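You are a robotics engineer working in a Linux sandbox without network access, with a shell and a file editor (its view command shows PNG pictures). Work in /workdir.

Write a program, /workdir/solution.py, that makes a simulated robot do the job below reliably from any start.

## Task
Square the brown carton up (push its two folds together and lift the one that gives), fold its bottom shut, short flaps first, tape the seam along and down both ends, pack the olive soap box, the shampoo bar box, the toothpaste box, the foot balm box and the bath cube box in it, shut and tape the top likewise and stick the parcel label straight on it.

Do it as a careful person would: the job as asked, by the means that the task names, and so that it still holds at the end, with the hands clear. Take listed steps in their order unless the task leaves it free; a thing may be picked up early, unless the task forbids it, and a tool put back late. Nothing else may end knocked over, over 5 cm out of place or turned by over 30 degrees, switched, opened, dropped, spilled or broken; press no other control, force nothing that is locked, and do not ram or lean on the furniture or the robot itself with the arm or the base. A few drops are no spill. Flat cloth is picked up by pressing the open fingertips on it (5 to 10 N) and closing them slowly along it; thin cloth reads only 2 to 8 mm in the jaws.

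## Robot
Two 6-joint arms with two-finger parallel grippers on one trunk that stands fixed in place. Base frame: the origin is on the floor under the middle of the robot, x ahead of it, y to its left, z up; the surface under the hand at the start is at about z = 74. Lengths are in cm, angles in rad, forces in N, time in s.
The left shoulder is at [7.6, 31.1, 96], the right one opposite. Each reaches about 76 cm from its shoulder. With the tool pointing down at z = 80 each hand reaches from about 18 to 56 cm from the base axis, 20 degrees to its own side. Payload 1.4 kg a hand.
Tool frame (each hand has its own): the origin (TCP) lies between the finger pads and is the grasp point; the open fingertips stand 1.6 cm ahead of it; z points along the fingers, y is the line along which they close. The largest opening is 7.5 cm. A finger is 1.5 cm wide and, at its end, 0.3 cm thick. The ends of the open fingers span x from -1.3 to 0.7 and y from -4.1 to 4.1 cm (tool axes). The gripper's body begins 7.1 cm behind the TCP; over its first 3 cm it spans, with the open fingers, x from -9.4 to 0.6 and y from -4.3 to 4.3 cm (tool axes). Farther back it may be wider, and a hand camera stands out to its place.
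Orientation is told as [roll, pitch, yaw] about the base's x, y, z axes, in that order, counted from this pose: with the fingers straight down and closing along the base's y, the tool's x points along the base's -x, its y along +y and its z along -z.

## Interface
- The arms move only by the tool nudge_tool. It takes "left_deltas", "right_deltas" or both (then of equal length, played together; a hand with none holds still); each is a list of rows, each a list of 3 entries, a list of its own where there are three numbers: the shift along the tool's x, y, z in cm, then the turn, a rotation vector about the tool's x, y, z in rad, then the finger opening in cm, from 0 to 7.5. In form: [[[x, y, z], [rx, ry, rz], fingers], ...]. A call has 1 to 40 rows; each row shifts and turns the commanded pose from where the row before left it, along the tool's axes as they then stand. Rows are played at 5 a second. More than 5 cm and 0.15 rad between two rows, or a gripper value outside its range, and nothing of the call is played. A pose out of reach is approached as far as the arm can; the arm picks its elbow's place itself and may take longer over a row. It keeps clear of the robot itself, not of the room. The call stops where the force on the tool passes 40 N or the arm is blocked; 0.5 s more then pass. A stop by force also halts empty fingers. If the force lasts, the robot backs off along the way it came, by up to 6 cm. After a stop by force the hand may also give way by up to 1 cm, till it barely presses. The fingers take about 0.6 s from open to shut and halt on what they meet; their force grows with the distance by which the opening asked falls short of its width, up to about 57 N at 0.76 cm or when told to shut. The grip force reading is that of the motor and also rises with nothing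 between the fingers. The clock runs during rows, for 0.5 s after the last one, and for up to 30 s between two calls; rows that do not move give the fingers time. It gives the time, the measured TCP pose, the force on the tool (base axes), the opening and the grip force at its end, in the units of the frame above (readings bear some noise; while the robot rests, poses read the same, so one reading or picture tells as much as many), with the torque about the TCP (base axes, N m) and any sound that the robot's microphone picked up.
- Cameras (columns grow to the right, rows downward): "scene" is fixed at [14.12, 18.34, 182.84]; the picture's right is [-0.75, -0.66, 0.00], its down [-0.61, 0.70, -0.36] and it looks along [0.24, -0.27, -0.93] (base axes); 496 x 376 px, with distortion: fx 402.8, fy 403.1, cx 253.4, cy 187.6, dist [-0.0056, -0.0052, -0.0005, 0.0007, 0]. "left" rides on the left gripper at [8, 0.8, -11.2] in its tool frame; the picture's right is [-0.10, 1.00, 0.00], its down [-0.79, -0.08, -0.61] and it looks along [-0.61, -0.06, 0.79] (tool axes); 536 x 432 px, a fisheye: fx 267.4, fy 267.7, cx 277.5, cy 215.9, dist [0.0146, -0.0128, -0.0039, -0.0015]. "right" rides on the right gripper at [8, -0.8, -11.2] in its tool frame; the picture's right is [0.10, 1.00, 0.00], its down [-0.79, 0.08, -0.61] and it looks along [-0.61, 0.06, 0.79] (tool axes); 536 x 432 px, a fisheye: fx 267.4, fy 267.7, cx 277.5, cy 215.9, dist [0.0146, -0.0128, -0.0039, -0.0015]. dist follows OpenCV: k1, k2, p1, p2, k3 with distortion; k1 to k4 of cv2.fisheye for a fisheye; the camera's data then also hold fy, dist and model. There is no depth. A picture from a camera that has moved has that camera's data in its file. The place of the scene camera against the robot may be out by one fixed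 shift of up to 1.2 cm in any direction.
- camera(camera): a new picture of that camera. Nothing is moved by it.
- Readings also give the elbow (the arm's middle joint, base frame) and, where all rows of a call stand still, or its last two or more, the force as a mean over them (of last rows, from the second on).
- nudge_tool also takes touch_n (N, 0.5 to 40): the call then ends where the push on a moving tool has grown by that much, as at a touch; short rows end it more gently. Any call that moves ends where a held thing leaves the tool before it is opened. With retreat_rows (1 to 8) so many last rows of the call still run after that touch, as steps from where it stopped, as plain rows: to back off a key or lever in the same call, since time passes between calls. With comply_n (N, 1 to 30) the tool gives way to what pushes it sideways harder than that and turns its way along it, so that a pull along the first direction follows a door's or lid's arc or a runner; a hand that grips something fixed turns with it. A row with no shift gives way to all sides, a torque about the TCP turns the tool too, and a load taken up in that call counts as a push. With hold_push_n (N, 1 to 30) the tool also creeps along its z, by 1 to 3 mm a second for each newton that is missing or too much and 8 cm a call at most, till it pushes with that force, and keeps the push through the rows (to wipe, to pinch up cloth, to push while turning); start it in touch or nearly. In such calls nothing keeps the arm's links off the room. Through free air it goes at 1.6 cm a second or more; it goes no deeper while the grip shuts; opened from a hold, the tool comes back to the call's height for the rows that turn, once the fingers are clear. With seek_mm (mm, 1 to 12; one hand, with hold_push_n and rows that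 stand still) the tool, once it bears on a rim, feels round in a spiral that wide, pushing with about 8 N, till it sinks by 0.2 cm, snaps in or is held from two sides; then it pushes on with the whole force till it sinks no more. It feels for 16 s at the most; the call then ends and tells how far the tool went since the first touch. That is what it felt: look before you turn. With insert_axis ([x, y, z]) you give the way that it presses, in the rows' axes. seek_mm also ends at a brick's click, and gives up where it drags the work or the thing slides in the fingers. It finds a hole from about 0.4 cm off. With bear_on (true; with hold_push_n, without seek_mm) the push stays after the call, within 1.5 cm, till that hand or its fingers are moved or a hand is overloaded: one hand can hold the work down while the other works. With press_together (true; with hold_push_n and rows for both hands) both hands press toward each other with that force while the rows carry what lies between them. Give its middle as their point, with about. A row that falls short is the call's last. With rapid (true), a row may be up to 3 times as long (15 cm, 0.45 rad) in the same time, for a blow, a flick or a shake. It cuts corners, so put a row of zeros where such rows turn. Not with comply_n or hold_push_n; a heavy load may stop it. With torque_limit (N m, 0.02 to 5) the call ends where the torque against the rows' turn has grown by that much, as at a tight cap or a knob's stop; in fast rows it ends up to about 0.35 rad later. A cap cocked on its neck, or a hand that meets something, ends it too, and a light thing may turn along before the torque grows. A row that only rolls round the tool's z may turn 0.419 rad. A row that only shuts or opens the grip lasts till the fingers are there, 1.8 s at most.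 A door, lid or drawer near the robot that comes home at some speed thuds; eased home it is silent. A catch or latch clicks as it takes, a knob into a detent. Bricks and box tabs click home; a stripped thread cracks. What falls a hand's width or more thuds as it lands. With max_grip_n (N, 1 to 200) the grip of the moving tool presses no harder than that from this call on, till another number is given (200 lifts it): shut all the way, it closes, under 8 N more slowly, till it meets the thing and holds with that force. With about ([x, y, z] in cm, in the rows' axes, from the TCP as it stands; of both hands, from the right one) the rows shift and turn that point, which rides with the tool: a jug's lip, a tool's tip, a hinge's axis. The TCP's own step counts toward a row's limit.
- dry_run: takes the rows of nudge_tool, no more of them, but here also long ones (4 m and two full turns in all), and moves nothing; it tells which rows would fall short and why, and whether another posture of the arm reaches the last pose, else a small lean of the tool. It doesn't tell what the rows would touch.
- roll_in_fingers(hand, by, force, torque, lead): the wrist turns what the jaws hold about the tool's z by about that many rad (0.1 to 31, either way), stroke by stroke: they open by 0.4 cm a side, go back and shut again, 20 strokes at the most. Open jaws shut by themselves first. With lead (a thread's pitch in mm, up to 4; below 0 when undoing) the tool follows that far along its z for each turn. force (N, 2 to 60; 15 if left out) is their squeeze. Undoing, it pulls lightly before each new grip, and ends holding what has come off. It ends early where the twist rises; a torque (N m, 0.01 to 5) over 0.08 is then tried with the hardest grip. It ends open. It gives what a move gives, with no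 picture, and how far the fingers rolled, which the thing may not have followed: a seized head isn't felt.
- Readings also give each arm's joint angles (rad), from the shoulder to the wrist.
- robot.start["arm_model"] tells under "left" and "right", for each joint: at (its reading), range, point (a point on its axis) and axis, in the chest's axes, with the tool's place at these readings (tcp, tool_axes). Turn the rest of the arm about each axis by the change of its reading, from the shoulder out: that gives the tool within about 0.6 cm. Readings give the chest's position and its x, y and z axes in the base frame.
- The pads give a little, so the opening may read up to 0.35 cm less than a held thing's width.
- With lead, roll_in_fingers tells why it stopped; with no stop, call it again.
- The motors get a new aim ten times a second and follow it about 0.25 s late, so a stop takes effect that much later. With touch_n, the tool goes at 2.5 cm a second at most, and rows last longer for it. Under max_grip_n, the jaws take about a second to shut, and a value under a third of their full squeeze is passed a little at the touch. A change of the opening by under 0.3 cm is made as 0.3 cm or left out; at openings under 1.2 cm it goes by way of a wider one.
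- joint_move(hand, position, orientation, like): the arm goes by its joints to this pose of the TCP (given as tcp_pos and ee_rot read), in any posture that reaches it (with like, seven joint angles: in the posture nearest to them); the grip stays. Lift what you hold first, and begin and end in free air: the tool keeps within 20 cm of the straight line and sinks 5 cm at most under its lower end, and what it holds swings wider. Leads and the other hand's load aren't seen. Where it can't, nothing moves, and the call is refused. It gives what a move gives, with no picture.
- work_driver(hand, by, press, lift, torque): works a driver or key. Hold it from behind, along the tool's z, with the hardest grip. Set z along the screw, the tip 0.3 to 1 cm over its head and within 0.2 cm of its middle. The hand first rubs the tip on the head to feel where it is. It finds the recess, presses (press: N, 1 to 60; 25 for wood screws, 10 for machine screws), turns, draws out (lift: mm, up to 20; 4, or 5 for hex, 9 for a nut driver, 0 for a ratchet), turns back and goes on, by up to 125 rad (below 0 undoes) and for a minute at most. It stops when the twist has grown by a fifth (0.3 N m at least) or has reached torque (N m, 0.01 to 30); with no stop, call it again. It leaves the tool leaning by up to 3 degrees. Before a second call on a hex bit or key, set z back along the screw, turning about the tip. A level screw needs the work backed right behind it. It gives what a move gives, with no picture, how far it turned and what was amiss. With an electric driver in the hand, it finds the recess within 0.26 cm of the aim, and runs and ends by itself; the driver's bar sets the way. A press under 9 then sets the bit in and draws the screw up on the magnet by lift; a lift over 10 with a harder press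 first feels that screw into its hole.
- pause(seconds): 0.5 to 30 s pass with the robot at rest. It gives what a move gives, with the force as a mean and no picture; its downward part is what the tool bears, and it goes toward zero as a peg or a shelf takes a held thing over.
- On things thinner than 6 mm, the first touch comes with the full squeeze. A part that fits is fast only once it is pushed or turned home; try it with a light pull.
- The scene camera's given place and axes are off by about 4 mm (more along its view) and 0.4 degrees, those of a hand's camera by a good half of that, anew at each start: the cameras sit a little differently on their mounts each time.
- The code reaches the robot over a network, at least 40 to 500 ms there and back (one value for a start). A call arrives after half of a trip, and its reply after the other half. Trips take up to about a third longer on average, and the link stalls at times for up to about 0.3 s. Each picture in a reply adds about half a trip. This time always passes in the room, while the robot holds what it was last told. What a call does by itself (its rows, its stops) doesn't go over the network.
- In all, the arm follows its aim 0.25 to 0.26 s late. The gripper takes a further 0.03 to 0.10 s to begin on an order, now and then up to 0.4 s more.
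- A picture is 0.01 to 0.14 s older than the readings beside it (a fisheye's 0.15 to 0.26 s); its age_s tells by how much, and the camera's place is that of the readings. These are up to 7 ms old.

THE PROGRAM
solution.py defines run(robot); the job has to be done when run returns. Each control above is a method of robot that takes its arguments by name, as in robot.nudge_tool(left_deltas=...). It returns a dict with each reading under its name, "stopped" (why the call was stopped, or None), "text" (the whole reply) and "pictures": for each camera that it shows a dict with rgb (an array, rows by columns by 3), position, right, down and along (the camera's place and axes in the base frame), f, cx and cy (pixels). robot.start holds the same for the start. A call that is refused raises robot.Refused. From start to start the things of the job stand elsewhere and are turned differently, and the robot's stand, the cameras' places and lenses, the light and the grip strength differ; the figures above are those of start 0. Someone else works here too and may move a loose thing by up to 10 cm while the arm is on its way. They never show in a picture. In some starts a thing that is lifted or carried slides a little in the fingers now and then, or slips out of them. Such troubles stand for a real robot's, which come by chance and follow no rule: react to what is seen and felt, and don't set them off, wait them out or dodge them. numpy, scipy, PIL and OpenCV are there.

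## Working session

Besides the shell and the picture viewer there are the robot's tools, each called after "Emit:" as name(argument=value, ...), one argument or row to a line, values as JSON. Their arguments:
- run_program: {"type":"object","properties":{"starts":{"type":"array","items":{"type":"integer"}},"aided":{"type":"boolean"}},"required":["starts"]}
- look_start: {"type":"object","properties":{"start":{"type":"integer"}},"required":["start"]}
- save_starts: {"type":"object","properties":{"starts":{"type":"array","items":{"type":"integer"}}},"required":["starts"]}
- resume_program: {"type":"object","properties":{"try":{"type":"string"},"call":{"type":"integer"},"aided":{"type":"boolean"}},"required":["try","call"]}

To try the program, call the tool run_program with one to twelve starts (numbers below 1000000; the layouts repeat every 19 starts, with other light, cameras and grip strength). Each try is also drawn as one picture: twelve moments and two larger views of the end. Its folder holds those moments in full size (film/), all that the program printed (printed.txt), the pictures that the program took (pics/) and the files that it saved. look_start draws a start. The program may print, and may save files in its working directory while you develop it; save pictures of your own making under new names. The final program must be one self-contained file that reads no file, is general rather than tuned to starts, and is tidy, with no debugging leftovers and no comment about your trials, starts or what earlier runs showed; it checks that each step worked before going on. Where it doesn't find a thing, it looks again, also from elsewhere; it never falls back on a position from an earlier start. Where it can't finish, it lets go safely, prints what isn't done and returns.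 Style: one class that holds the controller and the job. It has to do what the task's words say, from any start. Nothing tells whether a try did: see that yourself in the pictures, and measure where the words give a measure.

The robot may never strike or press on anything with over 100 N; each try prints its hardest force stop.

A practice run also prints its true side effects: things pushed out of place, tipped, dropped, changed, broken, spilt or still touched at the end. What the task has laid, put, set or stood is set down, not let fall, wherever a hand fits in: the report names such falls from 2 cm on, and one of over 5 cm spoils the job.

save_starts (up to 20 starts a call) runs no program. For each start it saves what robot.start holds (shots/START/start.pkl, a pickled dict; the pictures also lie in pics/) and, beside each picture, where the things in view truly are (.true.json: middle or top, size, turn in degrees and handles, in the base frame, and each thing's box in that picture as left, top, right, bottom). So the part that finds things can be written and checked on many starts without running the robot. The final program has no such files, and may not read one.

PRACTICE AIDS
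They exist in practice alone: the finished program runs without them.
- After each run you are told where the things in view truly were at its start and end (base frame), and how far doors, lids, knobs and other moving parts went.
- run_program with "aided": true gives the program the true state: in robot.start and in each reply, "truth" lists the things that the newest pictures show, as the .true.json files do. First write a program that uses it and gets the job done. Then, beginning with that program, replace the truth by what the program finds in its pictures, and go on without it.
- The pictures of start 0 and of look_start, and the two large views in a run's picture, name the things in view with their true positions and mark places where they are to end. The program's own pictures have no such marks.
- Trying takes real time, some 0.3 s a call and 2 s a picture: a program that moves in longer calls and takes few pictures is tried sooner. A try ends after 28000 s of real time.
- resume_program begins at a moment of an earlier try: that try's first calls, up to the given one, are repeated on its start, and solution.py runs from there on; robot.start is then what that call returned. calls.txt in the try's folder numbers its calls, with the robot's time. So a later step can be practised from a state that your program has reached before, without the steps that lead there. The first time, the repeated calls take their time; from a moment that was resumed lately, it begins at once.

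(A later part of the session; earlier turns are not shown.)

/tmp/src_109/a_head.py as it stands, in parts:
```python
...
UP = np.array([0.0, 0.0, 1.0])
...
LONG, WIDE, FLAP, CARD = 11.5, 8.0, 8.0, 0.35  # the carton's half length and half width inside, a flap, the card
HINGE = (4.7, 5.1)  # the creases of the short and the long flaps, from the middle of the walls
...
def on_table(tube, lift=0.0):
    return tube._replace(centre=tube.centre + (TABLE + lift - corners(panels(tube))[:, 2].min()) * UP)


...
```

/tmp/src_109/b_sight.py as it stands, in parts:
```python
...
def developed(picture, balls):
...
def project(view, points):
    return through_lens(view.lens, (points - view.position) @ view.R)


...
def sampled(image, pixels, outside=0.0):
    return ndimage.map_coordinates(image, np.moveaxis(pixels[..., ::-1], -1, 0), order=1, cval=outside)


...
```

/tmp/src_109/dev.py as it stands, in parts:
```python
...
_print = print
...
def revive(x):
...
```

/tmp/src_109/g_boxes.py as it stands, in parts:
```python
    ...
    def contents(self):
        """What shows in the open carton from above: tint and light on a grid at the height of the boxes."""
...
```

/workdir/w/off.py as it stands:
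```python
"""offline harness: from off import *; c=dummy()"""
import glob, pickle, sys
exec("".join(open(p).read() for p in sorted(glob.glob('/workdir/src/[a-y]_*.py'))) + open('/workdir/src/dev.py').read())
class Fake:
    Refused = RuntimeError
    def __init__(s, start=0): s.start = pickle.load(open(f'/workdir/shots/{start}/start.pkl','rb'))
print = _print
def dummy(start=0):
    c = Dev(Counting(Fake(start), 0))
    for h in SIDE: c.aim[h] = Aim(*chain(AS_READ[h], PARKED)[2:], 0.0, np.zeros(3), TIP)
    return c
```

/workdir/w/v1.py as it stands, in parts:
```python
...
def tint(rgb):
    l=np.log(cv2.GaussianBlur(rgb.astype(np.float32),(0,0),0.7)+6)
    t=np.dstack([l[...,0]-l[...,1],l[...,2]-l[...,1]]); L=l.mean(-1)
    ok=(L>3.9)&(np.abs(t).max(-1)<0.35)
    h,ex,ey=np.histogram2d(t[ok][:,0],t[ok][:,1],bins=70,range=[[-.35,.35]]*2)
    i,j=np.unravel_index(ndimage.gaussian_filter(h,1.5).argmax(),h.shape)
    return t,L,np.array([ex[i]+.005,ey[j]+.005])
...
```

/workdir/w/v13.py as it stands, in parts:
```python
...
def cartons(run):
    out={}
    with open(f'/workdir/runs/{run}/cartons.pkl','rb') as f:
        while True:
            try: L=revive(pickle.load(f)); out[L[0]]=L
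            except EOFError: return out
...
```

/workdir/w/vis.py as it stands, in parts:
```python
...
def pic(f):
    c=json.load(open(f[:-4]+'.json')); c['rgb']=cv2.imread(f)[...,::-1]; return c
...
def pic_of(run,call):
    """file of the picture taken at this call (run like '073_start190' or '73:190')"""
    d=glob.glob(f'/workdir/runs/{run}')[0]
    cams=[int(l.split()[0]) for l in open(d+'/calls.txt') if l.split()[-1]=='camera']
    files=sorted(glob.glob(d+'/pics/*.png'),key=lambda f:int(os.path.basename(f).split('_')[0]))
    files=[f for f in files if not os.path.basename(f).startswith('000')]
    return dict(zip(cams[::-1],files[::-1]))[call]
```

View /workdir/w/m.png

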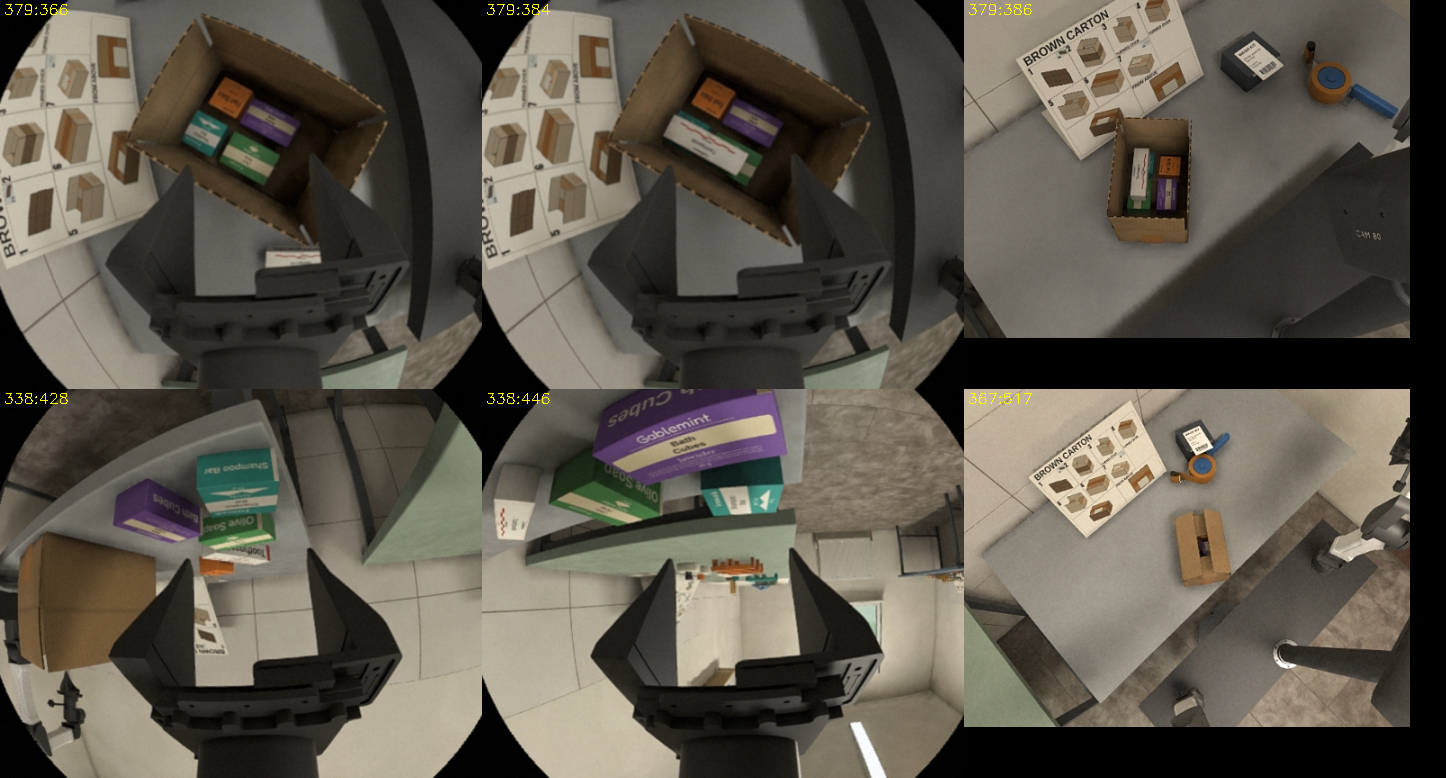

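```bash
cd /workdir; for d in runs/108_* runs/109_*; do echo -n "${d#runs/}: "; grep -E "^   changed|^== p[1-5]" $d/log.txt | awk '{printf "%s ", ($1=="changed")?$2:"|"}'; echo; done; sed -n '/^def in_sight/,/^def table_outline/p' src/b_sight.py | head -190
```

```text
108_start319: 
108_start338: 
108_start350: 37.0 | 45.0 | 0.0 58.25 | 76.5 | 29.5 | 
108_start352: 
108_start355: 41.5 | 43.5 | 52.75 | 69.75 | 13.0 | 
108_start356: 42.0 | 46.5 | 61.25 | 62.75 | 16.5 | 
108_start357: 
108_start358: 39.75 | 35.5 | 59.0 | 63.75 | 5.75 | 
108_start361: 38.5 | 42.5 | 55.0 | 64.25 | 12.75 | 
108_start362: 41.0 | 46.0 | 53.5 | 68.75 | 28.25 | 
108_start363: 43.5 | 40.25 | 51.75 | 62.75 | 15.5 | 
108_start364: 43.5 | 46.25 | 57.5 | 80.75 | 14.0 | 
109_start338: 0.0 0.0 0.0 0.0 0.0 
109_start352: 45.25 | 39.25 | 50.75 | 66.0 | 22.25 | 
109_start357: 36.0 | 34.5 | 65.5 | 56.5 | 10.25 | 
109_start365: 39.75 | 43.0 | 59.0 | 55.5 | 25.75 | 
109_start367: 0.0 39.25 | 0.0 35.25 | 52.25 | 0.0 54.25 | 17.0 | 
109_start368: 40.0 | 44.0 | 57.0 | 0.0 66.25 | 21.25 | 
109_start370: 45.75 | 47.25 | 54.5 | 59.0 | 24.5 | 
109_start372: 41.0 | 40.75 | 37.0 | 88.0 | 0.0 0.0 39.5 | 
109_start373: 41.75 | 49.0 | 53.75 | 56.75 | 20.5 | 
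109_start376: 37.25 | 34.25 | 0.0 65.5 | 58.75 | 17.0 | 
109_start378: 37.75 | 41.25 | 55.25 | 56.75 | 27.75 | 
109_start379: 42.75 | 55.0 | 59.0 | 59.75 | 6.0 
def in_sight(view, points, screens=()):
    """Which points lie in the picture and are hidden neither by the arms nor by these blocks."""
    pixels, off = project(view, points), points - view.position
    far, size = np.linalg.norm(off, axis=1), np.array(view.light.shape[::-1])
    seen = (pixels > 3).all(1) & (pixels < size - 4).all(1) & (off @ view.R[:, 2] > 0.45 * far)
    centres, radii = view.balls[:, :3] - view.position, view.balls[:, 3]
    ahead = unit(off) @ centres.T
    seen &= ~((ahead > 0) & (ahead < far[:, None]) & (dot(centres, centres) - ahead ** 2 < radii ** 2)).any(1)
    return seen & (first_hits(screens, view.position, unit(off))[0] > far - 0.3) if len(screens) else seen


def visible_edges(view, blocks, colours, screens):
    """Points on the edges that show: their blocks, their places in them, the way across each edge in the picture,
    and whether that way leads out of the block's colour."""
    owners, places, ways = [], [], []
    for owner, block in enumerate(blocks):
        step = 5 * np.linalg.norm(block.centre - view.position) / view.lens[0][0]
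        for axis in np.flatnonzero(block.half > 0.3 * step):
            count = int(min(2 * block.half[axis] / step + 2, 24))
            grid = np.meshgrid(*(np.linspace(-1, 1, 2 * count + 1)[1::2] if k == axis else (-1, 1) for k in range(3)))
            places.append(np.stack(grid, -1).reshape(-1, 3))
            owners += [owner] * 4 * count
            ways += [block.R[:, axis]] * 4 * count
    owners, places = np.array(owners), np.vstack(places)
    points = placed(blocks, owners, places)
    pixels, far = project(view, points), np.linalg.norm(points - view.position, axis=1)
    along = project(view, points + 0.1 * np.array(ways)) - pixels
    across = unit(along[:, ::-1] * [1, -1] + 1e-9)
    (far_a, a, face_a), (far_b, b, face_b) = (
        first_hits(blocks, view.position, sight_lines(view, pixels + side * 0.3 * across)) for side in (1, -1))
    kinds = np.array([*colours, ""])
    rim = (kinds[a] == kinds[owners]) != (kinds[b] == kinds[owners])
    fold = (a >= 0) & (b >= 0) & ((np.abs(dot(face_a, face_b)) < 0.9) | (np.abs(far_a - far_b) > 1.5))
    keep = (rim | fold) & (np.minimum(far_a, far_b) > far - 0.6) & in_sight(view, points, screens)
    return owners[keep], places[keep], (across * np.where(kinds[a] == kinds[owners], -1, 1)[:, None])[keep], rim[keep]


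def placed(blocks, owners, places):
    centres, axes, halves = (np.array(part)[owners] for part in zip(*blocks))
    return centres + np.einsum("nij,nj->ni", axes, places * halves)


Fit = namedtuple("Fit", "values covariance support count")


def fit_edges(model, colours, mean, spread, screens=(), folds=0.5, rounds=5):
    """The values at which a model's edges lie on those of a picture. `model` gives the view and blocks of these
    colours for any values, which are known beforehand by their mean and spread."""
    values = mean = np.asarray(mean, float)
    prior, shades = np.diag(np.square(spread)), {colour: likeness(model(mean)[0], colour) for colour in set(colours)}
    steps, known = 0.02 * np.sqrt(np.diag(prior)), np.linalg.inv(prior)
    for level in np.geomspace(1.0, 0.06, rounds):
        view, blocks = model(values)
        owners, places, across, rim = visible_edges(view, blocks, colours, screens)
        if len(owners) < 8:
            return Fit(mean, prior, 0.0, 0)
        points = placed(blocks, owners, places)
        pixels, far = project(view, points), np.median(np.linalg.norm(points - view.position, axis=1))
        shifts = [model(values + step) for step in np.diag(steps)]
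        levers = np.column_stack([dot(project(v, placed(b, owners, places)) - pixels, across) for v, b in shifts]) / steps
        widths = np.clip(level * np.sqrt(dot(levers @ prior, levers)), 1.0, 25.0)
        offsets = np.arange(-int(2.5 * widths.max()) - 3, int(2.5 * widths.max()) + 3.1, 0.5)
        line = pixels[:, None] + offsets[:, None] * across[:, None]
        strength = np.abs(ndimage.gaussian_filter1d(sampled(view.light, line), 1.5, order=1))
        strength = folds * strength / (strength + 0.04) * (strength / ndimage.maximum_filter1d(strength + 1e-6, 7)) ** 2
        for colour, shade in shades.items():
            mine = rim & (np.array(colours)[owners] == colour)
            fall = np.maximum(-ndimage.gaussian_filter1d(sampled(shade, line[mine]), 2.0, order=1), 0)
            strength[mine] = np.minimum(fall / 0.11, 1.3) ** 2 + 0.4 * strength[mine]
        change = np.zeros(len(mean))
        for narrowing in np.geomspace(1.0, 0.4, 8):
            width = np.maximum(widths * narrowing, 0.9)[:, None]
            mass = strength ** 2 * np.exp(-0.5 * ((offsets - (levers @ change)[:, None]) / width) ** 2)
            total = mass.sum(1) + 1e-9
            weights = total / (total + 0.8) / (1.5 * (width[:, 0] ** 2 + 0.2))
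            covariance = np.linalg.inv(levers.T * weights @ levers + known)
            change = covariance @ (levers.T @ (weights * (mass @ offsets) / total) + known @ (mean - values))
        values = values + change
        near = np.abs(offsets - (levers @ change)[:, None]) < max(1.1, 0.17 * view.lens[0][0] / far)
        support, count = np.minimum((strength * near).max(1), 0.7)[rim].sum() / 0.7 / max(rim.sum(), 1), int(rim.sum())
    return Fit(values, covariance, support, count)


def level_block(x, y, z, size, yaw=0.0):
    return Block(np.array([x, y, z], float), turned(UP, yaw), np.array(size, float) / 2)


def moved(blocks, x, y, yaw, z=0.0):
    R = turned(UP, yaw)
    return [Block(R @ block.centre + [x, y, z], R @ block.R, block.half) for block in blocks]


def stances(name):
    """The length, width and height of a box for each face that it may have come to rest on."""
    if name not in BOXES or name == "toothpaste box":
        return [BOXES.get(name)]
    long, wide, thick = BOXES[name]
    return [(long, wide, thick), (long, thick, wide), (wide, thick, long)][:2 + (long > 6)]


def looks_of(name, size=None):
    """A thing's parts by colour, from the lowest up, as it lies at the origin."""
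    if name == "toothpaste box":
        return [("pale", [level_block(0, 0, TABLE + BOXES[name][2], (*BOXES[name][:2], 0.02))])]
    if name in BOXES:
        return [(name, bulk_of(name, size))]
    if name == "gun":
        roll, hub = ([level_block(3.7, 1.05, z, (wide, 0.27 * wide, high), yaw) for yaw in range(0, 180, 30)]
                     for wide, z, high in ((10.4, 76.9, 4.9), (6.9, 79.4, 0.1)))
        handle = [level_block(-8.9, -1.66, 76.9, size) for size in ((12.8, 2.2, 2.5), (12.8, 1.4, 3.3))]
        return [("handle", handle), ("tape", roll), ("handle", hub)]
    if name == "feeder":
        return [("dark", [level_block(2.6, 0, 77.7, (11.8, 12, 7.4))]), ("white", [level_block(0, 0, 81.5, LABEL)])]
    if name == "label":
        return [("white", [level_block(0, 0, TABLE + 2 * HINGE[1] + CARD, LABEL)])]
    if name == "leaflet":
        return [("print", [SHEET])]
    return [("card", [level_block(0, 0, 74.5, (39, 26, 1.0))])]


def bulk_of(name, size=None):
    """The room that a thing takes up, as it lies at the origin."""
    if name in BOXES:
        size = size or BOXES[name]
        return [level_block(0, 0, TABLE + size[2] / 2, size)]
    if name == "leaflet":
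        return [Block(np.array([8.6, 0.0, 86.1]), turned([0, 1, 0], 35.6), np.array([1.8, 22.5, 17.0]))]
    nose = [level_block(11.5, -3.6, 76.9, (7.6, 4.0, 5.8), -20)] if name == "gun" else []
    return [block for _, blocks in looks_of(name) for block in blocks][:8] + nose


def onto(view, points, z):
    """Where the sight lines to these points meet a level plane."""
    return view.position + (points - view.position) * (z - view.position[2]) / np.minimum(points[..., 2:] - view.position[2], -3)


def from_above(view, image, z, middle, reach, screens):
    """A picture laid onto a level plane, three pixels a centimetre, and where the table is in sight through it."""
    across = np.arange(-reach, reach, 1 / 3)
    points = np.stack(np.broadcast_arrays(middle[0] + across, middle[1] + across[:, None], z), -1)
    seen = in_sight(view, onto(view, points[1::3, 1::3].reshape(-1, 3), TABLE), screens).reshape(len(points[1::3]), -1)
    seen = cv2.resize(seen.astype(np.float32), points.shape[:2], interpolation=cv2.INTER_NEAREST)
    return cv2.remap(image.astype(np.float32), project(view, points).astype(np.float32), None, cv2.INTER_LINEAR), seen


def search(view, parts, middle, reach, yaws, screens, askew=180):
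    """Where within reach of a place a thing's parts best match a picture: how well, and the thing's x, y and yaw.
    It faces the robot to within `askew` degrees."""
    z = parts[-1][1][0].centre[2]

    def shadows(blocks, yaw):
        return [onto(view, corners([block]), z)[:, :2] - middle for block in moved(blocks, *middle, yaw)]

    radius = min(int(max(np.abs(shadows(blocks, yaw)).max() for _, blocks in parts for yaw in yaws)) + 3, 60)
    across = np.arange(-reach - radius, reach + radius, 1 / 3)
    bearings = np.degrees(np.arctan2(middle[1] + across[:, None], middle[0] + across))
    nearness = np.hypot(across[:, None], across) / reach
    layers = [from_above(view, likeness(view, colour), z, middle, reach + radius, screens) for colour, _ in parts]
    found = []
    for yaw in yaws:
        score, masks = 0, np.zeros((len(parts), 6 * radius + 1, 6 * radius + 1), np.uint8)
        for mask, (_, blocks) in zip(masks, parts):
            for shadow in shadows(blocks, yaw):
                cv2.fillConvexPoly(mask, cv2.convexHull(np.int32(24 * (shadow + radius))), 1, shift=3)
        for k, (shade, seen) in enumerate(layers):
            ring = cv2.dilate(masks[k], cv2.getStructuringElement(cv2.MORPH_ELLIPSE, (11, 11)))
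            alike = masks[[j > k or colour == parts[k][0] for j, (colour, _) in enumerate(parts)]]
            for sign, kernel in ((1, masks[k] & ~masks[k + 1:].any(0)), (-1, ring & ~alike.any(0))):
                total, weight = (cv2.filter2D(layer, -1, np.float32(kernel / max(kernel.sum(), 1)), borderType=cv2.BORDER_CONSTANT)
                                 for layer in (shade * seen, seen))
                score = score + sign * (total + 0.02 * (1 - sign)) / (weight + 0.04) * np.clip(2.5 * weight, 0, 1)
        score *= (np.abs(wrapped(bearings - yaw)) <= askew) * (nearness <= 1) * (1 - 0.1 * nearness ** 2)
        row, column = np.unravel_index(score.argmax(), score.shape)
        found.append((float(score.max()) / len(parts), middle[0] + across[column], middle[1] + across[row], yaw))
    return max(found)


def table_outline(view, known, yaw):
```

```bash
cd /workdir; sed -n 1,148p src/dev.py | grep -n -A14 "def look" | head -40; grep -n "def pic_of" -A10 w/vis.py; grep -n "^def " w/vis.py; sed -n '/^def developed/,/^def project/p' src/b_sight.py | head -50
```

```text
133:    def look(self, camera):
134-        view = super().look(camera)
135-        with open("looks.pkl", "ab") as f:
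136-            pickle.dump(plain((self.robot.n, camera, view._replace(tint=None, light=None), {h: self.read_joints(h) for h in SIDE}, self.arms, None, self.robot.truth, self.blocks, self.poses, self.held)), f)
137-        return view
138-
139-    def true_of(self, name):
140-        T = {t["name"].replace("brown carton ", ""): t for t in self.robot.truth or []}
141-        t = T.get({"gun": "blue tape gun", "feeder": "parcel label", "label": "parcel label", "flat": "brown carton"}.get(name, name))
142-        if t:
143-            return np.array([*(np.array(t["centre"]) + 8 * heading(t["yaw"]) * (name == "flat"))[:2], t["yaw"] + 90 * (name in ("feeder", "label"))])
144-
145-    def off(self, name, pose):
146-        t = self.true_of(name)
147-        if t is None:
32:def pic_of(run,call):
33-    """file of the picture taken at this call (run like '073_start190' or '73:190')"""
34-    d=glob.glob(f'/workdir/runs/{run}')[0]
35-    cams=[int(l.split()[0]) for l in open(d+'/calls.txt') if l.split()[-1]=='camera']
36-    files=sorted(glob.glob(d+'/pics/*.png'),key=lambda f:int(os.path.basename(f).split('_')[0]))
37-    files=[f for f in files if not os.path.basename(f).startswith('000')]
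38-    return dict(zip(cams[::-1],files[::-1]))[call]
3:def pic(f):
5:def mount(hand,N):
9:def tool_of(p,hand,N=0):
12:def balls_at(poses, cam=None, gap=7.5):
20:def draw(im,view,blocks,colours=None,col=(0,255,255),screens=(),k=1):
24:def canvas(p,k=1): return cv2.resize(np.ascontiguousarray(p['rgb'][...,::-1]),None,fx=k,fy=k,interpolation=cv2.INTER_CUBIC)
25:def sheet(ims,cols,out='/workdir/w/m.png'):
30:def flat_tube(f):
32:def pic_of(run,call):
def developed(picture, balls):
    logs = np.log(cv2.GaussianBlur(np.asarray(picture["rgb"], np.float32), (0, 0), 0.6) + 6)
    tint, light = logs[..., [0, 2]] - logs[..., [1]], logs.mean(-1)
    u, _, v = np.linalg.svd(np.column_stack([picture[axis] for axis in ("right", "down", "along")]))
    lens = (np.array([picture["f"], picture.get("fy", picture["f"])]), np.array([picture["cx"], picture["cy"]]),
            np.array(picture.get("dist", np.zeros(5)), float), picture.get("model") == "fisheye")
    view = View(tint, light, np.array(picture["position"], float), u @ v, lens, balls)
    pale = (light > 3.9) & (np.abs(tint - [0.05, -0.07]).max(-1) < 0.16)
    if not lens[3]:
        pale &= shadow_of(view, [level_block(48, -12, TABLE, (56, 120, 0))]) > 0
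    counts, reds, blues = np.histogram2d(*tint[pale].T, bins=60, range=[[-0.3, 0.3]] * 2)
    red, blue = np.unravel_index(ndimage.gaussian_filter(counts, 1.5).argmax(), counts.shape)
    tint -= np.array([reds[red], blues[blue]], np.float32) + 0.005
    grey = pale & (np.abs(tint).max(-1) < 0.04)
    return view._replace(tint=tint, light=light - (np.median(light[grey]) if grey.any() else 4.8))


def through_lens(lens, local):
    """The pixels of points that are given in the camera's axes."""
    focal, centre, k, fisheye = lens
    if fisheye:
        r = np.hypot(local[..., 0], local[..., 1]) + 1e-9
        angle = np.minimum(np.arctan2(r, local[..., 2]), 1.35)
        return local[..., :2] * (angle * np.polyval([*k[3::-1], 1], angle ** 2) / r)[..., None] * focal + centre
    x, y = (np.clip(local[..., axis] / np.maximum(local[..., 2], 1e-3), -1.5, 1.5) for axis in (0, 1))
    rr = x * x + y * y
    stretch = 1 + rr * (k[0] + rr * (k[1] + rr * k[4])) + 2 * k[2] * y + 2 * k[3] * x
    return np.stack([x * stretch + k[3] * rr, y * stretch + k[2] * rr], -1) * focal + centre


def project(view, points):
```

```bash
cd /workdir; cat > w/s41.py <<'EOF'
from vis import *
from off import _print
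import re
def load(f):
    out=[]
    with open(f,'rb') as h:
        while True:
            try: out.append(revive(pickle.load(h)))
            except EOFError: return out
data=[]
for d in sorted(glob.glob('/workdir/runs/10[89]_*')):
    run=os.path.basename(d); log=open(d+'/log.txt').read()
    if 'changed' not in log: continue
    looks={l[0]:l for l in load(d+'/looks.pkl')}; cart={c[0]:c[3] for c in load(d+'/cartons.pkl')}
    lines=log.split('\n'); sees=[]; stage=None
    def cont(n):
        t=on_table(cart[n]); dd=t.R[:,0]*np.sign(t.R[1,0]); top=t.centre+(HINGE[1]+CARD/2)*UP; ac=np.cross(dd,UP)
        m=[k for k in looks if n<k<=n+3 and looks[k][1]=='left']
        if not m: return None
        v=looks[m[0]][2]; p=pic(pic_of(run,m[0])); dv=developed(p,v.balls); v=v._replace(tint=dv.tint,light=dv.light)
        al,asd=np.meshgrid(np.arange(-10.5,10.6,.5),np.arange(-7,7.1,.5))
        px=project(v,top-7*UP+al[...,None]*dd+asd[...,None]*ac)
        return np.stack([sampled(l,px) for l in (v.tint[...,0],v.tint[...,1],.4*v.light)],-1)
    name=None
    for l in lines:
        if m:=re.match(r'   SEE\[(\d+)',l): sees.append(int(m.group(1)))
        if m:=re.match(r'   choose pack the (\w+)',l): name=m.group(1)
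        if l.startswith('   changed'):
            a,b=cont(sees[-2]),cont(sees[-1])
            if a is not None and b is not None: data.append((run,name,float(l.split()[1]),a,b))
pickle.dump(data,open('/tmp/contents.pkl','wb')); _print(len(data))
EOF
w/py s41.py; cat > w/s42.py <<'EOF'
import pickle,numpy as np
from scipy import ndimage
data=pickle.load(open('/tmp/contents.pkl','rb'))
res={}
for run,name,ch,a,b in data:
    d=np.linalg.norm(a-b,axis=-1)
    old=ndimage.binary_opening(d>.2,iterations=2).sum()/4
    g=ndimage.gaussian_filter(np.minimum(d,0.4),2)
    u=ndimage.uniform_filter(np.float32(d>.15),(7,11))
    res.setdefault((name if ch else 'none'),[]).append((old,(g>.2).sum()/4,g.max(),u.max()))
for k,v in res.items():
    v=np.array(v); print(k,len(v),'min',v.min(0).round(2),'med',np.median(v,0).round(2),'max',v.max(0).round(2))
EOF
w/py s42.py
```

```text
108
shampoo 19 min [36.   42.5   0.39  1.  ] med [41.  46.5  0.4  1. ] max [45.75 52.5   0.4   1.  ]
foot 19 min [34.25 39.25  0.39  1.  ] med [43.   49.75  0.4   1.  ] max [55.   59.75  0.4   1.  ]
none 13 min [0.   0.   0.08 0.05] med [0.   0.   0.13 0.26] max [0.   0.25 0.2  0.49]
olive 19 min [37.   53.25  0.37  1.  ] med [55.25 66.    0.39  1.  ] max [ 65.5  131.75   0.4    1.  ]
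bath 19 min [54.25 64.    0.39  1.  ] med [62.75 73.75  0.39  1.  ] max [ 88.   181.75   0.4    1.  ]
toothpaste 19 min [ 5.75 61.    0.32  0.78] med [17.   70.5   0.35  0.92] max [39.5  81.25  0.4   1.  ]
```

```bash
cd /workdir; awk '/^== p2/,/^== p5/' runs/109_start372/log.txt | grep -vE "top [0-9-]|find\[.*s\]|still" | cut -c1-190 | head -70
```

```text
== p2 call 284 t=779
   cpu 116
   SEE[285] (40.0 -0.2 79.3) yaw -42 sh 90 fl (-0 2 0 -1) agree 0.96 sup 0.81 (1.16) | err (0.2 0.0) yaw 0.5 sh -0.1  [45.3, 5.8, 79.2] | exp (-0.0 -0.0) 0 0
   choose pack the olive soap box [(-2.75, 'left', ((2, -5, -2.49), -8, 0))]
      clear ['-0.1 s1 (9 0 -12)', '-0.1 s1 (9 0 -12)', '-0.1 s1 (9 0 -12)', '1.8 l0 (-1 5 -6)', '2.3 l1 (-1 -5 -6)', '5.6 l0 (0 3 1)'] tcp (-1.6 2.5 4.4)
   find[289h] olive s 0.00/0.96/(-0.0) (27 38 9) err (-0.3 0.2 0.0)
   ** MOVED[290] olive soap box [27.0, 38.0, 75.5] -171.0 -> [34.3, 39.7, 75.5] -172.0 hand 5
  T291 picked olive soap box wall=90 bbf=91 fbf=91 ftf=1 lbf=97 ([45.3, 5.8, 79.2], -42.0, 90) 
       l: e=(0.2 -0.2 0.0) f=(-0.1 0.2 -0.5) g=5.39 
  T299 set olive soap box wall=90 bbf=90 fbf=90 ftf=1 lbf=95 rbf=91 ([45.3, 5.8, 79.2], -42.0, 90) 
       l: e=(0.0 0.2 1.9) f=(3.5 -0.2 -6.9) g=5.39 
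   SEE[304] (40.0 -0.2 79.3) yaw -42 sh 90 fl (-0 2 0 -1) agree 0.96 sup 0.81 (1.16) | err (0.2 0.0) yaw 0.5 sh -0.1  [45.3, 5.8, 79.2] | exp (0.0 0.0) -0 0
   changed 37.0
  T308 packed wall=0  ([45.3, 5.8, 79.2], -42.0, 90) 
        olive so (-6.3 3.5 5.3) yaw 1 tilt 1 [77.8, 80.9]
        shampoo  (-7.6 3.8 2.3) yaw 90 tilt 1 [74.8, 77.9]
        foot bal (-7.4 -3.3 2.6) yaw 88 tilt 1 [74.8, 78.5]
== p3 call 308 t=843
   cpu 118
   SEE[309] (40.0 -0.2 79.3) yaw -42 sh 90 fl (-0 2 0 -1) agree 0.96 sup 0.82 (1.17) | err (0.2 0.0) yaw 0.5 sh -0.1  [45.3, 5.8, 79.2] | exp (0.0 -0.0) 0 0
   choose pack the bath cube box [(-2.16, 'left', ((0, -20, -2.6), 4, 0))]
      clear ['-0.1 s1 (9 0 -12)', '-0.1 s1 (9 0 -12)', '-0.1 s1 (9 0 -12)', '1.0 s1 (9 0 -12)', '2.0 l1 (-1 -4 -4)', '5.3 l1 (0 -3 1)'] tcp (-2.1 -2.6 3.5)
   find[313h] bath cu 0.00/1.00/(-0.2) (57 32 100) err (0.0 0.4 0.1)
  T315 picked bath cube box wall=90 fbf=90 ftf=1 lbf=95 rbf=91 ([45.3, 5.8, 79.2], -42.0, 90) 
       l: e=(0.1 0.0 -0.3) f=(0.3 0.0 0.7) g=4.51 
  T323 set bath cube box wall=90 bbf=90 btf=-1 fbf=90 ftf=1 lbf=95 rbf=91 ([45.3, 5.8, 79.2], -42.0, 90) 
       l: e=(0.3 -0.3 0.3) f=(0.3 -0.8 -1.2) g=4.51 
   SEE[327] (39.9 -0.3 79.3) yaw -42 sh 90 fl (-0 1 0 -0) agree 0.96 sup 0.88 (1.18) | err (0.0 -0.0) yaw 0.5 sh -0.1  [45.4, 5.8, 79.2] | exp (0.1 0.1) 0 -0
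   changed 88.0
  T331 packed wall=0  ([45.4, 5.8, 79.2], -42.0, 90) 
        olive so (-6.9 4.5 5.3) yaw -10 tilt 0 [77.7, 80.8]
        shampoo  (-7.7 4.3 2.3) yaw 87 tilt 0 [74.7, 77.8]
        foot bal (-7.4 -3.2 2.6) yaw 88 tilt 0 [74.7, 78.4]
        bath cub (0.2 -3.0 2.4) yaw -1 tilt 1 [74.8, 78.1]
== p4 call 331 t=905
   cpu 122
   SEE[332] (39.9 -0.3 79.3) yaw -42 sh 90 fl (-0 1 0 -0) agree 0.96 sup 0.88 (1.18) | err (0.0 -0.0) yaw 0.5 sh -0.0  [45.4, 5.8, 79.2] | exp (-0.0 -0.0) 0 -0
   choose pack the toothpaste box [(-1.03, 'left', ((0, -20, 0), 0, 0))]
      clear ['0.9 l0 (-1 4 -6)', '0.9 l0 (-1 4 -6)', '0.9 l0 (-1 4 -6)', '1.8 l0 (-1 4 -4)', '3.2 l0 (-0 3 -2)', '5.3 l0 (0 3 1)'] tcp (-3.7 3.0 3.1)
   find[336h] toothpa 0.00/0.99/(-0.2) (54 19 171) err (0.1 0.1 0.1)
  T338 picked toothpaste box wall=90 bbf=90 fbf=90 ftf=1 lbf=91 rbf=90 ([45.4, 5.8, 79.2], -42.0, 90) 
       l: e=(0.3 -0.2 -0.0) f=(-0.2 -0.0 0.5) g=3.54 
  T346 set toothpaste box wall=90 bbf=90 btf=-1 fbf=90 ftf=1 lbf=91 rbf=90 ([45.4, 5.8, 79.2], -42.0, 90) 
       l: e=(0.3 -0.3 2.7) f=(4.7 -1.9 -10.0) g=3.55 
   choose move the toothpaste box [(-0.01, 'left', ((0, -20, 0), ((47.0, 40.0, 75.5), 0), 180))]
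   laid[354] toothpa (47 40 -166) err (-0.1 0.2 -0.3)
   SEE[356] (40.0 -0.3 79.3) yaw -42 sh 90 fl (-0 1 0 -0) agree 0.96 sup 0.88 (1.18) | err (0.0 -0.0) yaw 0.4 sh -0.0  [45.4, 5.8, 79.2] | exp (-0.0 0.0) 0 -0
   changed 0.0
!! TROUBLE p5 359 the toothpaste box does not go down into the carton | None | pack < pack_box < pack_box < attempt
Trouble: the toothpaste box does not go down into the carton.
   SEE[360] (40.0 -0.3 79.3) yaw -42 sh 90 fl (-0 1 0 -0) agree 0.96 sup 0.88 (1.18 1.16 1.14 1.11 1.12 1.02 0.98) | err (0.0 -0.0) yaw 0.5 sh -0.0  [45.4, 5.8, 79.2] | exp (-0.0 0.0) -0 -0
   find[362h] gun 0.75/0.92/(-0.3) (40 -49 23) err (0.3 -0.4 1.1)
   SEE[364] (40.0 -0.3 79.3) yaw -42 sh 90 fl (-0 1 0 -0) agree 0.96 sup 0.88 (1.18) | err (0.0 -0.0) yaw 0.5 sh -0.0  [45.4, 5.8, 79.2] | exp (-0.0 0.0) -0 -0
   choose pack the toothpaste box [(-1.03, 'left', ((0, -20, 0), 0, 0))]
      clear ['0.9 l0 (-1 4 -6)', '0.9 l0 (-1 4 -6)', '0.9 l0 (-1 4 -6)', '1.8 l0 (-1 4 -4)', '3.2 l0 (-0 3 -2)', '5.3 l0 (0 3 1)'] tcp (-3.7 3.0 3.1)
   find[368h] toothpa 0.78/1.00/(-0.3) (47 40 -166) err (-0.1 0.3 0.3)
  T370 picked toothpaste box wall=90 bbf=90 fbf=90 ftf=1 lbf=90 ([45.4, 5.8, 79.2], -42.0, 90) 
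       l: e=(0.1 -0.2 -0.1) f=(-0.2 0.0 0.5) g=3.54 
  T378 set toothpaste box wall=90 bbf=90 btf=-1 fbf=90 ftf=1 lbf=90 rbf=90 ([45.4, 5.8, 79.2], -42.0, 90) 
       l: e=(0.2 -0.2 2.7) f=(4.7 -1.6 -10.0) g=3.54 
   choose move the toothpaste box [(-0.01, 'left', ((0, -20, 0), ((47.0, 40.0, 75.5), 0), 180))]
   laid[386] toothpa (47 40 -166) err (-0.2 0.2 -0.3)
   SEE[388] (40.0 -0.3 79.3) yaw -42 sh 90 fl (-0 1 0 -0) agree 0.96 sup 0.88 (1.18) | err (0.0 -0.0) yaw 0.4 sh -0.0  [45.4, 5.8, 79.2] | exp (0.0 -0.0) 0 -0
   changed 0.0
!! TROUBLE p5 391 the toothpaste box does not go down into the carton | None | pack < pack_box < pack_box < attempt
Trouble: the toothpaste box does not go down into the carton.
   SEE[392] (40.0 -0.3 79.3) yaw -42 sh 90 fl (-0 1 0 -0) agree 0.96 sup 0.88 (1.18 1.16 1.14 1.11 1.12 1.02 0.98) | err (0.0 -0.0) yaw 0.5 sh -0.0  [45.4, 5.8, 79.2] | exp (-0.0 0.0) -0 -0
   find[394h] gun 0.75/0.90/(-0.3) (40 -49 23) err (0.3 -0.4 1.1)
   SEE[396] (40.0 -0.3 79.3) yaw -42 sh 90 fl (-0 1 0 -0) agree 0.96 sup 0.88 (1.18) | err (0.0 -0.0) yaw 0.5 sh -0.0  [45.4, 5.8, 79.2] | exp (0.0 0.0) 0 -0
   choose pack the toothpaste box [(-1.03, 'left', ((0, -20, 0), 0, 0))]
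```

```bash
cd /workdir; for s in 376 338; do echo "--- $s"; grep -B7 -E "TROUBLE.*robot's body" runs/109_start$s/log.txt | cut -c1-210; grep -E "offsets" runs/109_start$s/log.txt; done; grep -E "STOP" runs/109_start357/log.txt | cut -c1-200
```

```text
--- 376
   choose move the olive soap box [(-4.08, 'left', ((2, -20, 0), ((52.0, 22.5, 75.5), 60), 0))]
   find[178h] olive s 0.56/0.96/(0.0) (37 -0 -44) err (0.0 -0.2 0.0)
  T180 picked olive soap box wall=2  ([24.6, -18.1, 74.2], -129.0, 0) 
       l: e=(-0.0 -0.0 0.1) f=(-0.1 0.1 -0.4) g=5.38 
   laid[185] olive s (52 22 51) err (-0.1 0.7 0.7)
   find[187s] flat 0.76/0.93/(0.0) (20 -25 -128) err (0.3 -0.3 1.0)
   pair slide the carton -1.0 {'left': (16, 0, 90, 0), 'right': (12, 10, 180, -10)} ['(0.39 0.74)', '(0.38 0.08)']
!! TROUBLE room 190 a move fell short: right hand out of reach, approached as far as the arm can: row 32 (row 32: the arm would meet the robot's body; short by 0.4 cm and 0.017 rad) | None | play < play < move 
--
  R328 (7.4 1.5 42.0 1.2 9.0) -> (8.1 1.7 1.6) f (0.1 0.7 -9.5) [35.2, -13.7, 87.1] -32.0 
  R329 (9.0 1.6 50.0 1.0 7.0) -> (9.8 1.8 1.6) f (-0.3 0.8 -7.3) [35.2, -13.8, 87.1] -32.0  heard: rip
  R330 (10.6 1.6 50.0 1.0 7.0) -> (11.2 1.6 1.6) f (0.1 0.5 -7.4) [35.2, -13.8, 87.1] -32.0  heard: rip
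  R331 (11.4 1.6 50.0 1.0 7.0) -> (13.0 1.8 1.0) f (-1.2 1.3 -7.5) [35.2, -13.8, 87.1] -32.0 
   !! near right 0.4 robot in roll<tape<tape_shut
  R332 (12.2 1.6 50.0 1.0 7.0) -> (15.3 1.0 -2.3) f (-0.6 0.8 -1.4) [35.2, -13.8, 87.1] -32.0 
   !! near right -2.0 robot in roll<tape<tape_shut
!! TROUBLE tape1 334 a move fell short: right hand out of reach, approached as far as the arm can: row 2 (row 2: the arm would meet the robot's body; short by 0.4 cm and 0.035 rad) | None | play < play < move <
--
  R417 (7.1 1.5 42.0 1.2 9.0) -> (7.8 1.8 1.5) f (0.0 0.8 -9.3) [35.2, -13.8, 87.1] -32.0  heard: rip
  R418 (8.7 1.5 50.0 1.0 7.0) -> (9.3 1.7 1.6) f (-0.2 0.8 -7.5) [35.2, -13.8, 87.1] -32.0 
  R419 (10.3 1.5 50.0 1.0 7.0) -> (10.8 1.6 1.5) f (0.1 0.6 -7.6) [35.2, -13.8, 87.1] -32.0  heard: rip
  R420 (11.1 1.5 50.0 1.0 7.0) -> (12.8 1.9 0.7) f (-1.3 1.5 -7.3) [35.2, -13.8, 87.1] -32.0 
   !! near right 0.3 robot in roll<tape<tape_shut
  R421 (11.9 1.5 50.0 1.0 7.0) -> (14.9 1.1 -2.5) f (-0.2 0.2 -0.7) [35.2, -13.8, 87.1] -32.0 
   !! near right -2.2 robot in roll<tape<tape_shut
!! TROUBLE tape1 423 a move fell short: right hand out of reach, approached as far as the arm can: row 2 (row 2: the arm would meet the robot's body; short by 0.5 cm and 0.035 rad) | None | play < play < move <
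--
  R528 (14.2 -5.3 40.0) -> (14.4 2.4 -5.3) f (0.6 -1.4 0.3) [35.2, -13.9, 87.1] -32.0 
  R529 (15.7 -4.4 30.0) -> (15.9 2.3 -4.4) f (0.2 -0.7 0.2) [35.2, -13.9, 87.1] -32.0 
  R530 (17.7 -3.8 30.0) -> (18.0 2.4 -3.5) f (-0.3 0.0 -0.6) [35.2, -13.9, 87.1] -32.0 
  R531 (19.7 -3.2 30.0) -> (20.0 2.5 -2.9) f (0.0 -0.7 -0.3) [35.2, -13.9, 87.1] -32.0 
   !! near right -0.3 robot in roll<tape<tape_shut
  R532 (21.7 -2.6 30.0) -> (22.0 2.4 -2.4) f (-0.2 -0.4 -0.3) [35.2, -13.9, 87.1] -32.0 
   !! near right -2.1 robot in roll<tape<tape_shut
!! TROUBLE tape1 534 a move fell short: right hand out of reach, approached as far as the arm can: row 2 (row 2: the arm would meet the robot's body; short by 0.8 cm and 0.0 rad) | None | play < play < move < r
   offsets (0.2 0.8 0.1 0.7 1.9 0.1 -0.4 -0.4 -0.3 -1.5 -0.5 -0.2) misses (2.8 1.4 2.0 3.0 1.2 2.7 2.4 0.8 3.5 1.6 2.6)
   offsets (-1.7 -0.9 0.0 0.6 -2.2 1.1 0.6 -0.8 0.1 2.0 -0.1 -1.3) misses (2.1 2.5 4.9 0.8 2.1 1.4 0.7 1.0 3.6)
--- 338
  R278 (5.2 1.5 33.0 1.2 9.5) -> (5.9 1.6 1.6) f (0.5 0.0 -9.5) [34.1, -13.3, 87.1] -36.0 
  R279 (6.8 1.5 42.0 1.2 9.0) -> (7.7 1.4 1.6) f (-0.3 1.1 -9.9) [34.1, -13.3, 87.1] -36.0  heard: rip
  R280 (8.4 1.6 50.0 1.0 7.0) -> (9.2 1.4 1.7) f (-0.1 0.5 -7.3) [34.1, -13.3, 87.1] -36.0  heard: rip
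  R281 (10.0 1.6 50.0 1.0 7.0) -> (10.6 1.3 1.7) f (0.5 -0.1 -7.2) [34.1, -13.3, 87.1] -36.0  heard: rip
  R282 (10.8 1.6 50.0 1.0 7.0) -> (12.9 1.8 0.7) f (-0.1 -0.5 -5.6) [34.1, -13.3, 87.1] -36.0 
  R283 (11.6 1.6 50.0 1.0 7.0) -> (14.6 0.7 -2.4) f (0.5 -0.9 -0.1) [34.1, -13.3, 87.1] -36.0 
   !! near right -1.1 robot in roll<tape<tape_shut
!! TROUBLE tape1 285 a move fell short: right hand out of reach, approached as far as the arm can: row 2 (row 2: the arm would meet the robot's body; short by 0.4 cm and 0.017 rad) | None | play < play < move <
   offsets (-0.6 0.7 0.5 0.6 1.9 0.1 -1.1 0.3 0.4 0.5 0.1 -0.6) misses (3.4 2.4 2.0 2.7 2.0 3.6 3.9 1.7 4.1 1.8 3.9)
   offsets (-1.5 -0.4 -0.2 0.6 -2.3 0.7 0.5 -0.4 0.2 0.2 0.7 -1.5) misses (1.3 3.6 1.7 2.1 1.5 2.1 2.1 1.5 3.2)
   ## STOP[67] stopped in row 1 (right hand): the force on the tool passed its limit at 40 N (the readings are from after the stop); the commanded pose is now the measured one in fingers<take_gun<shif
```

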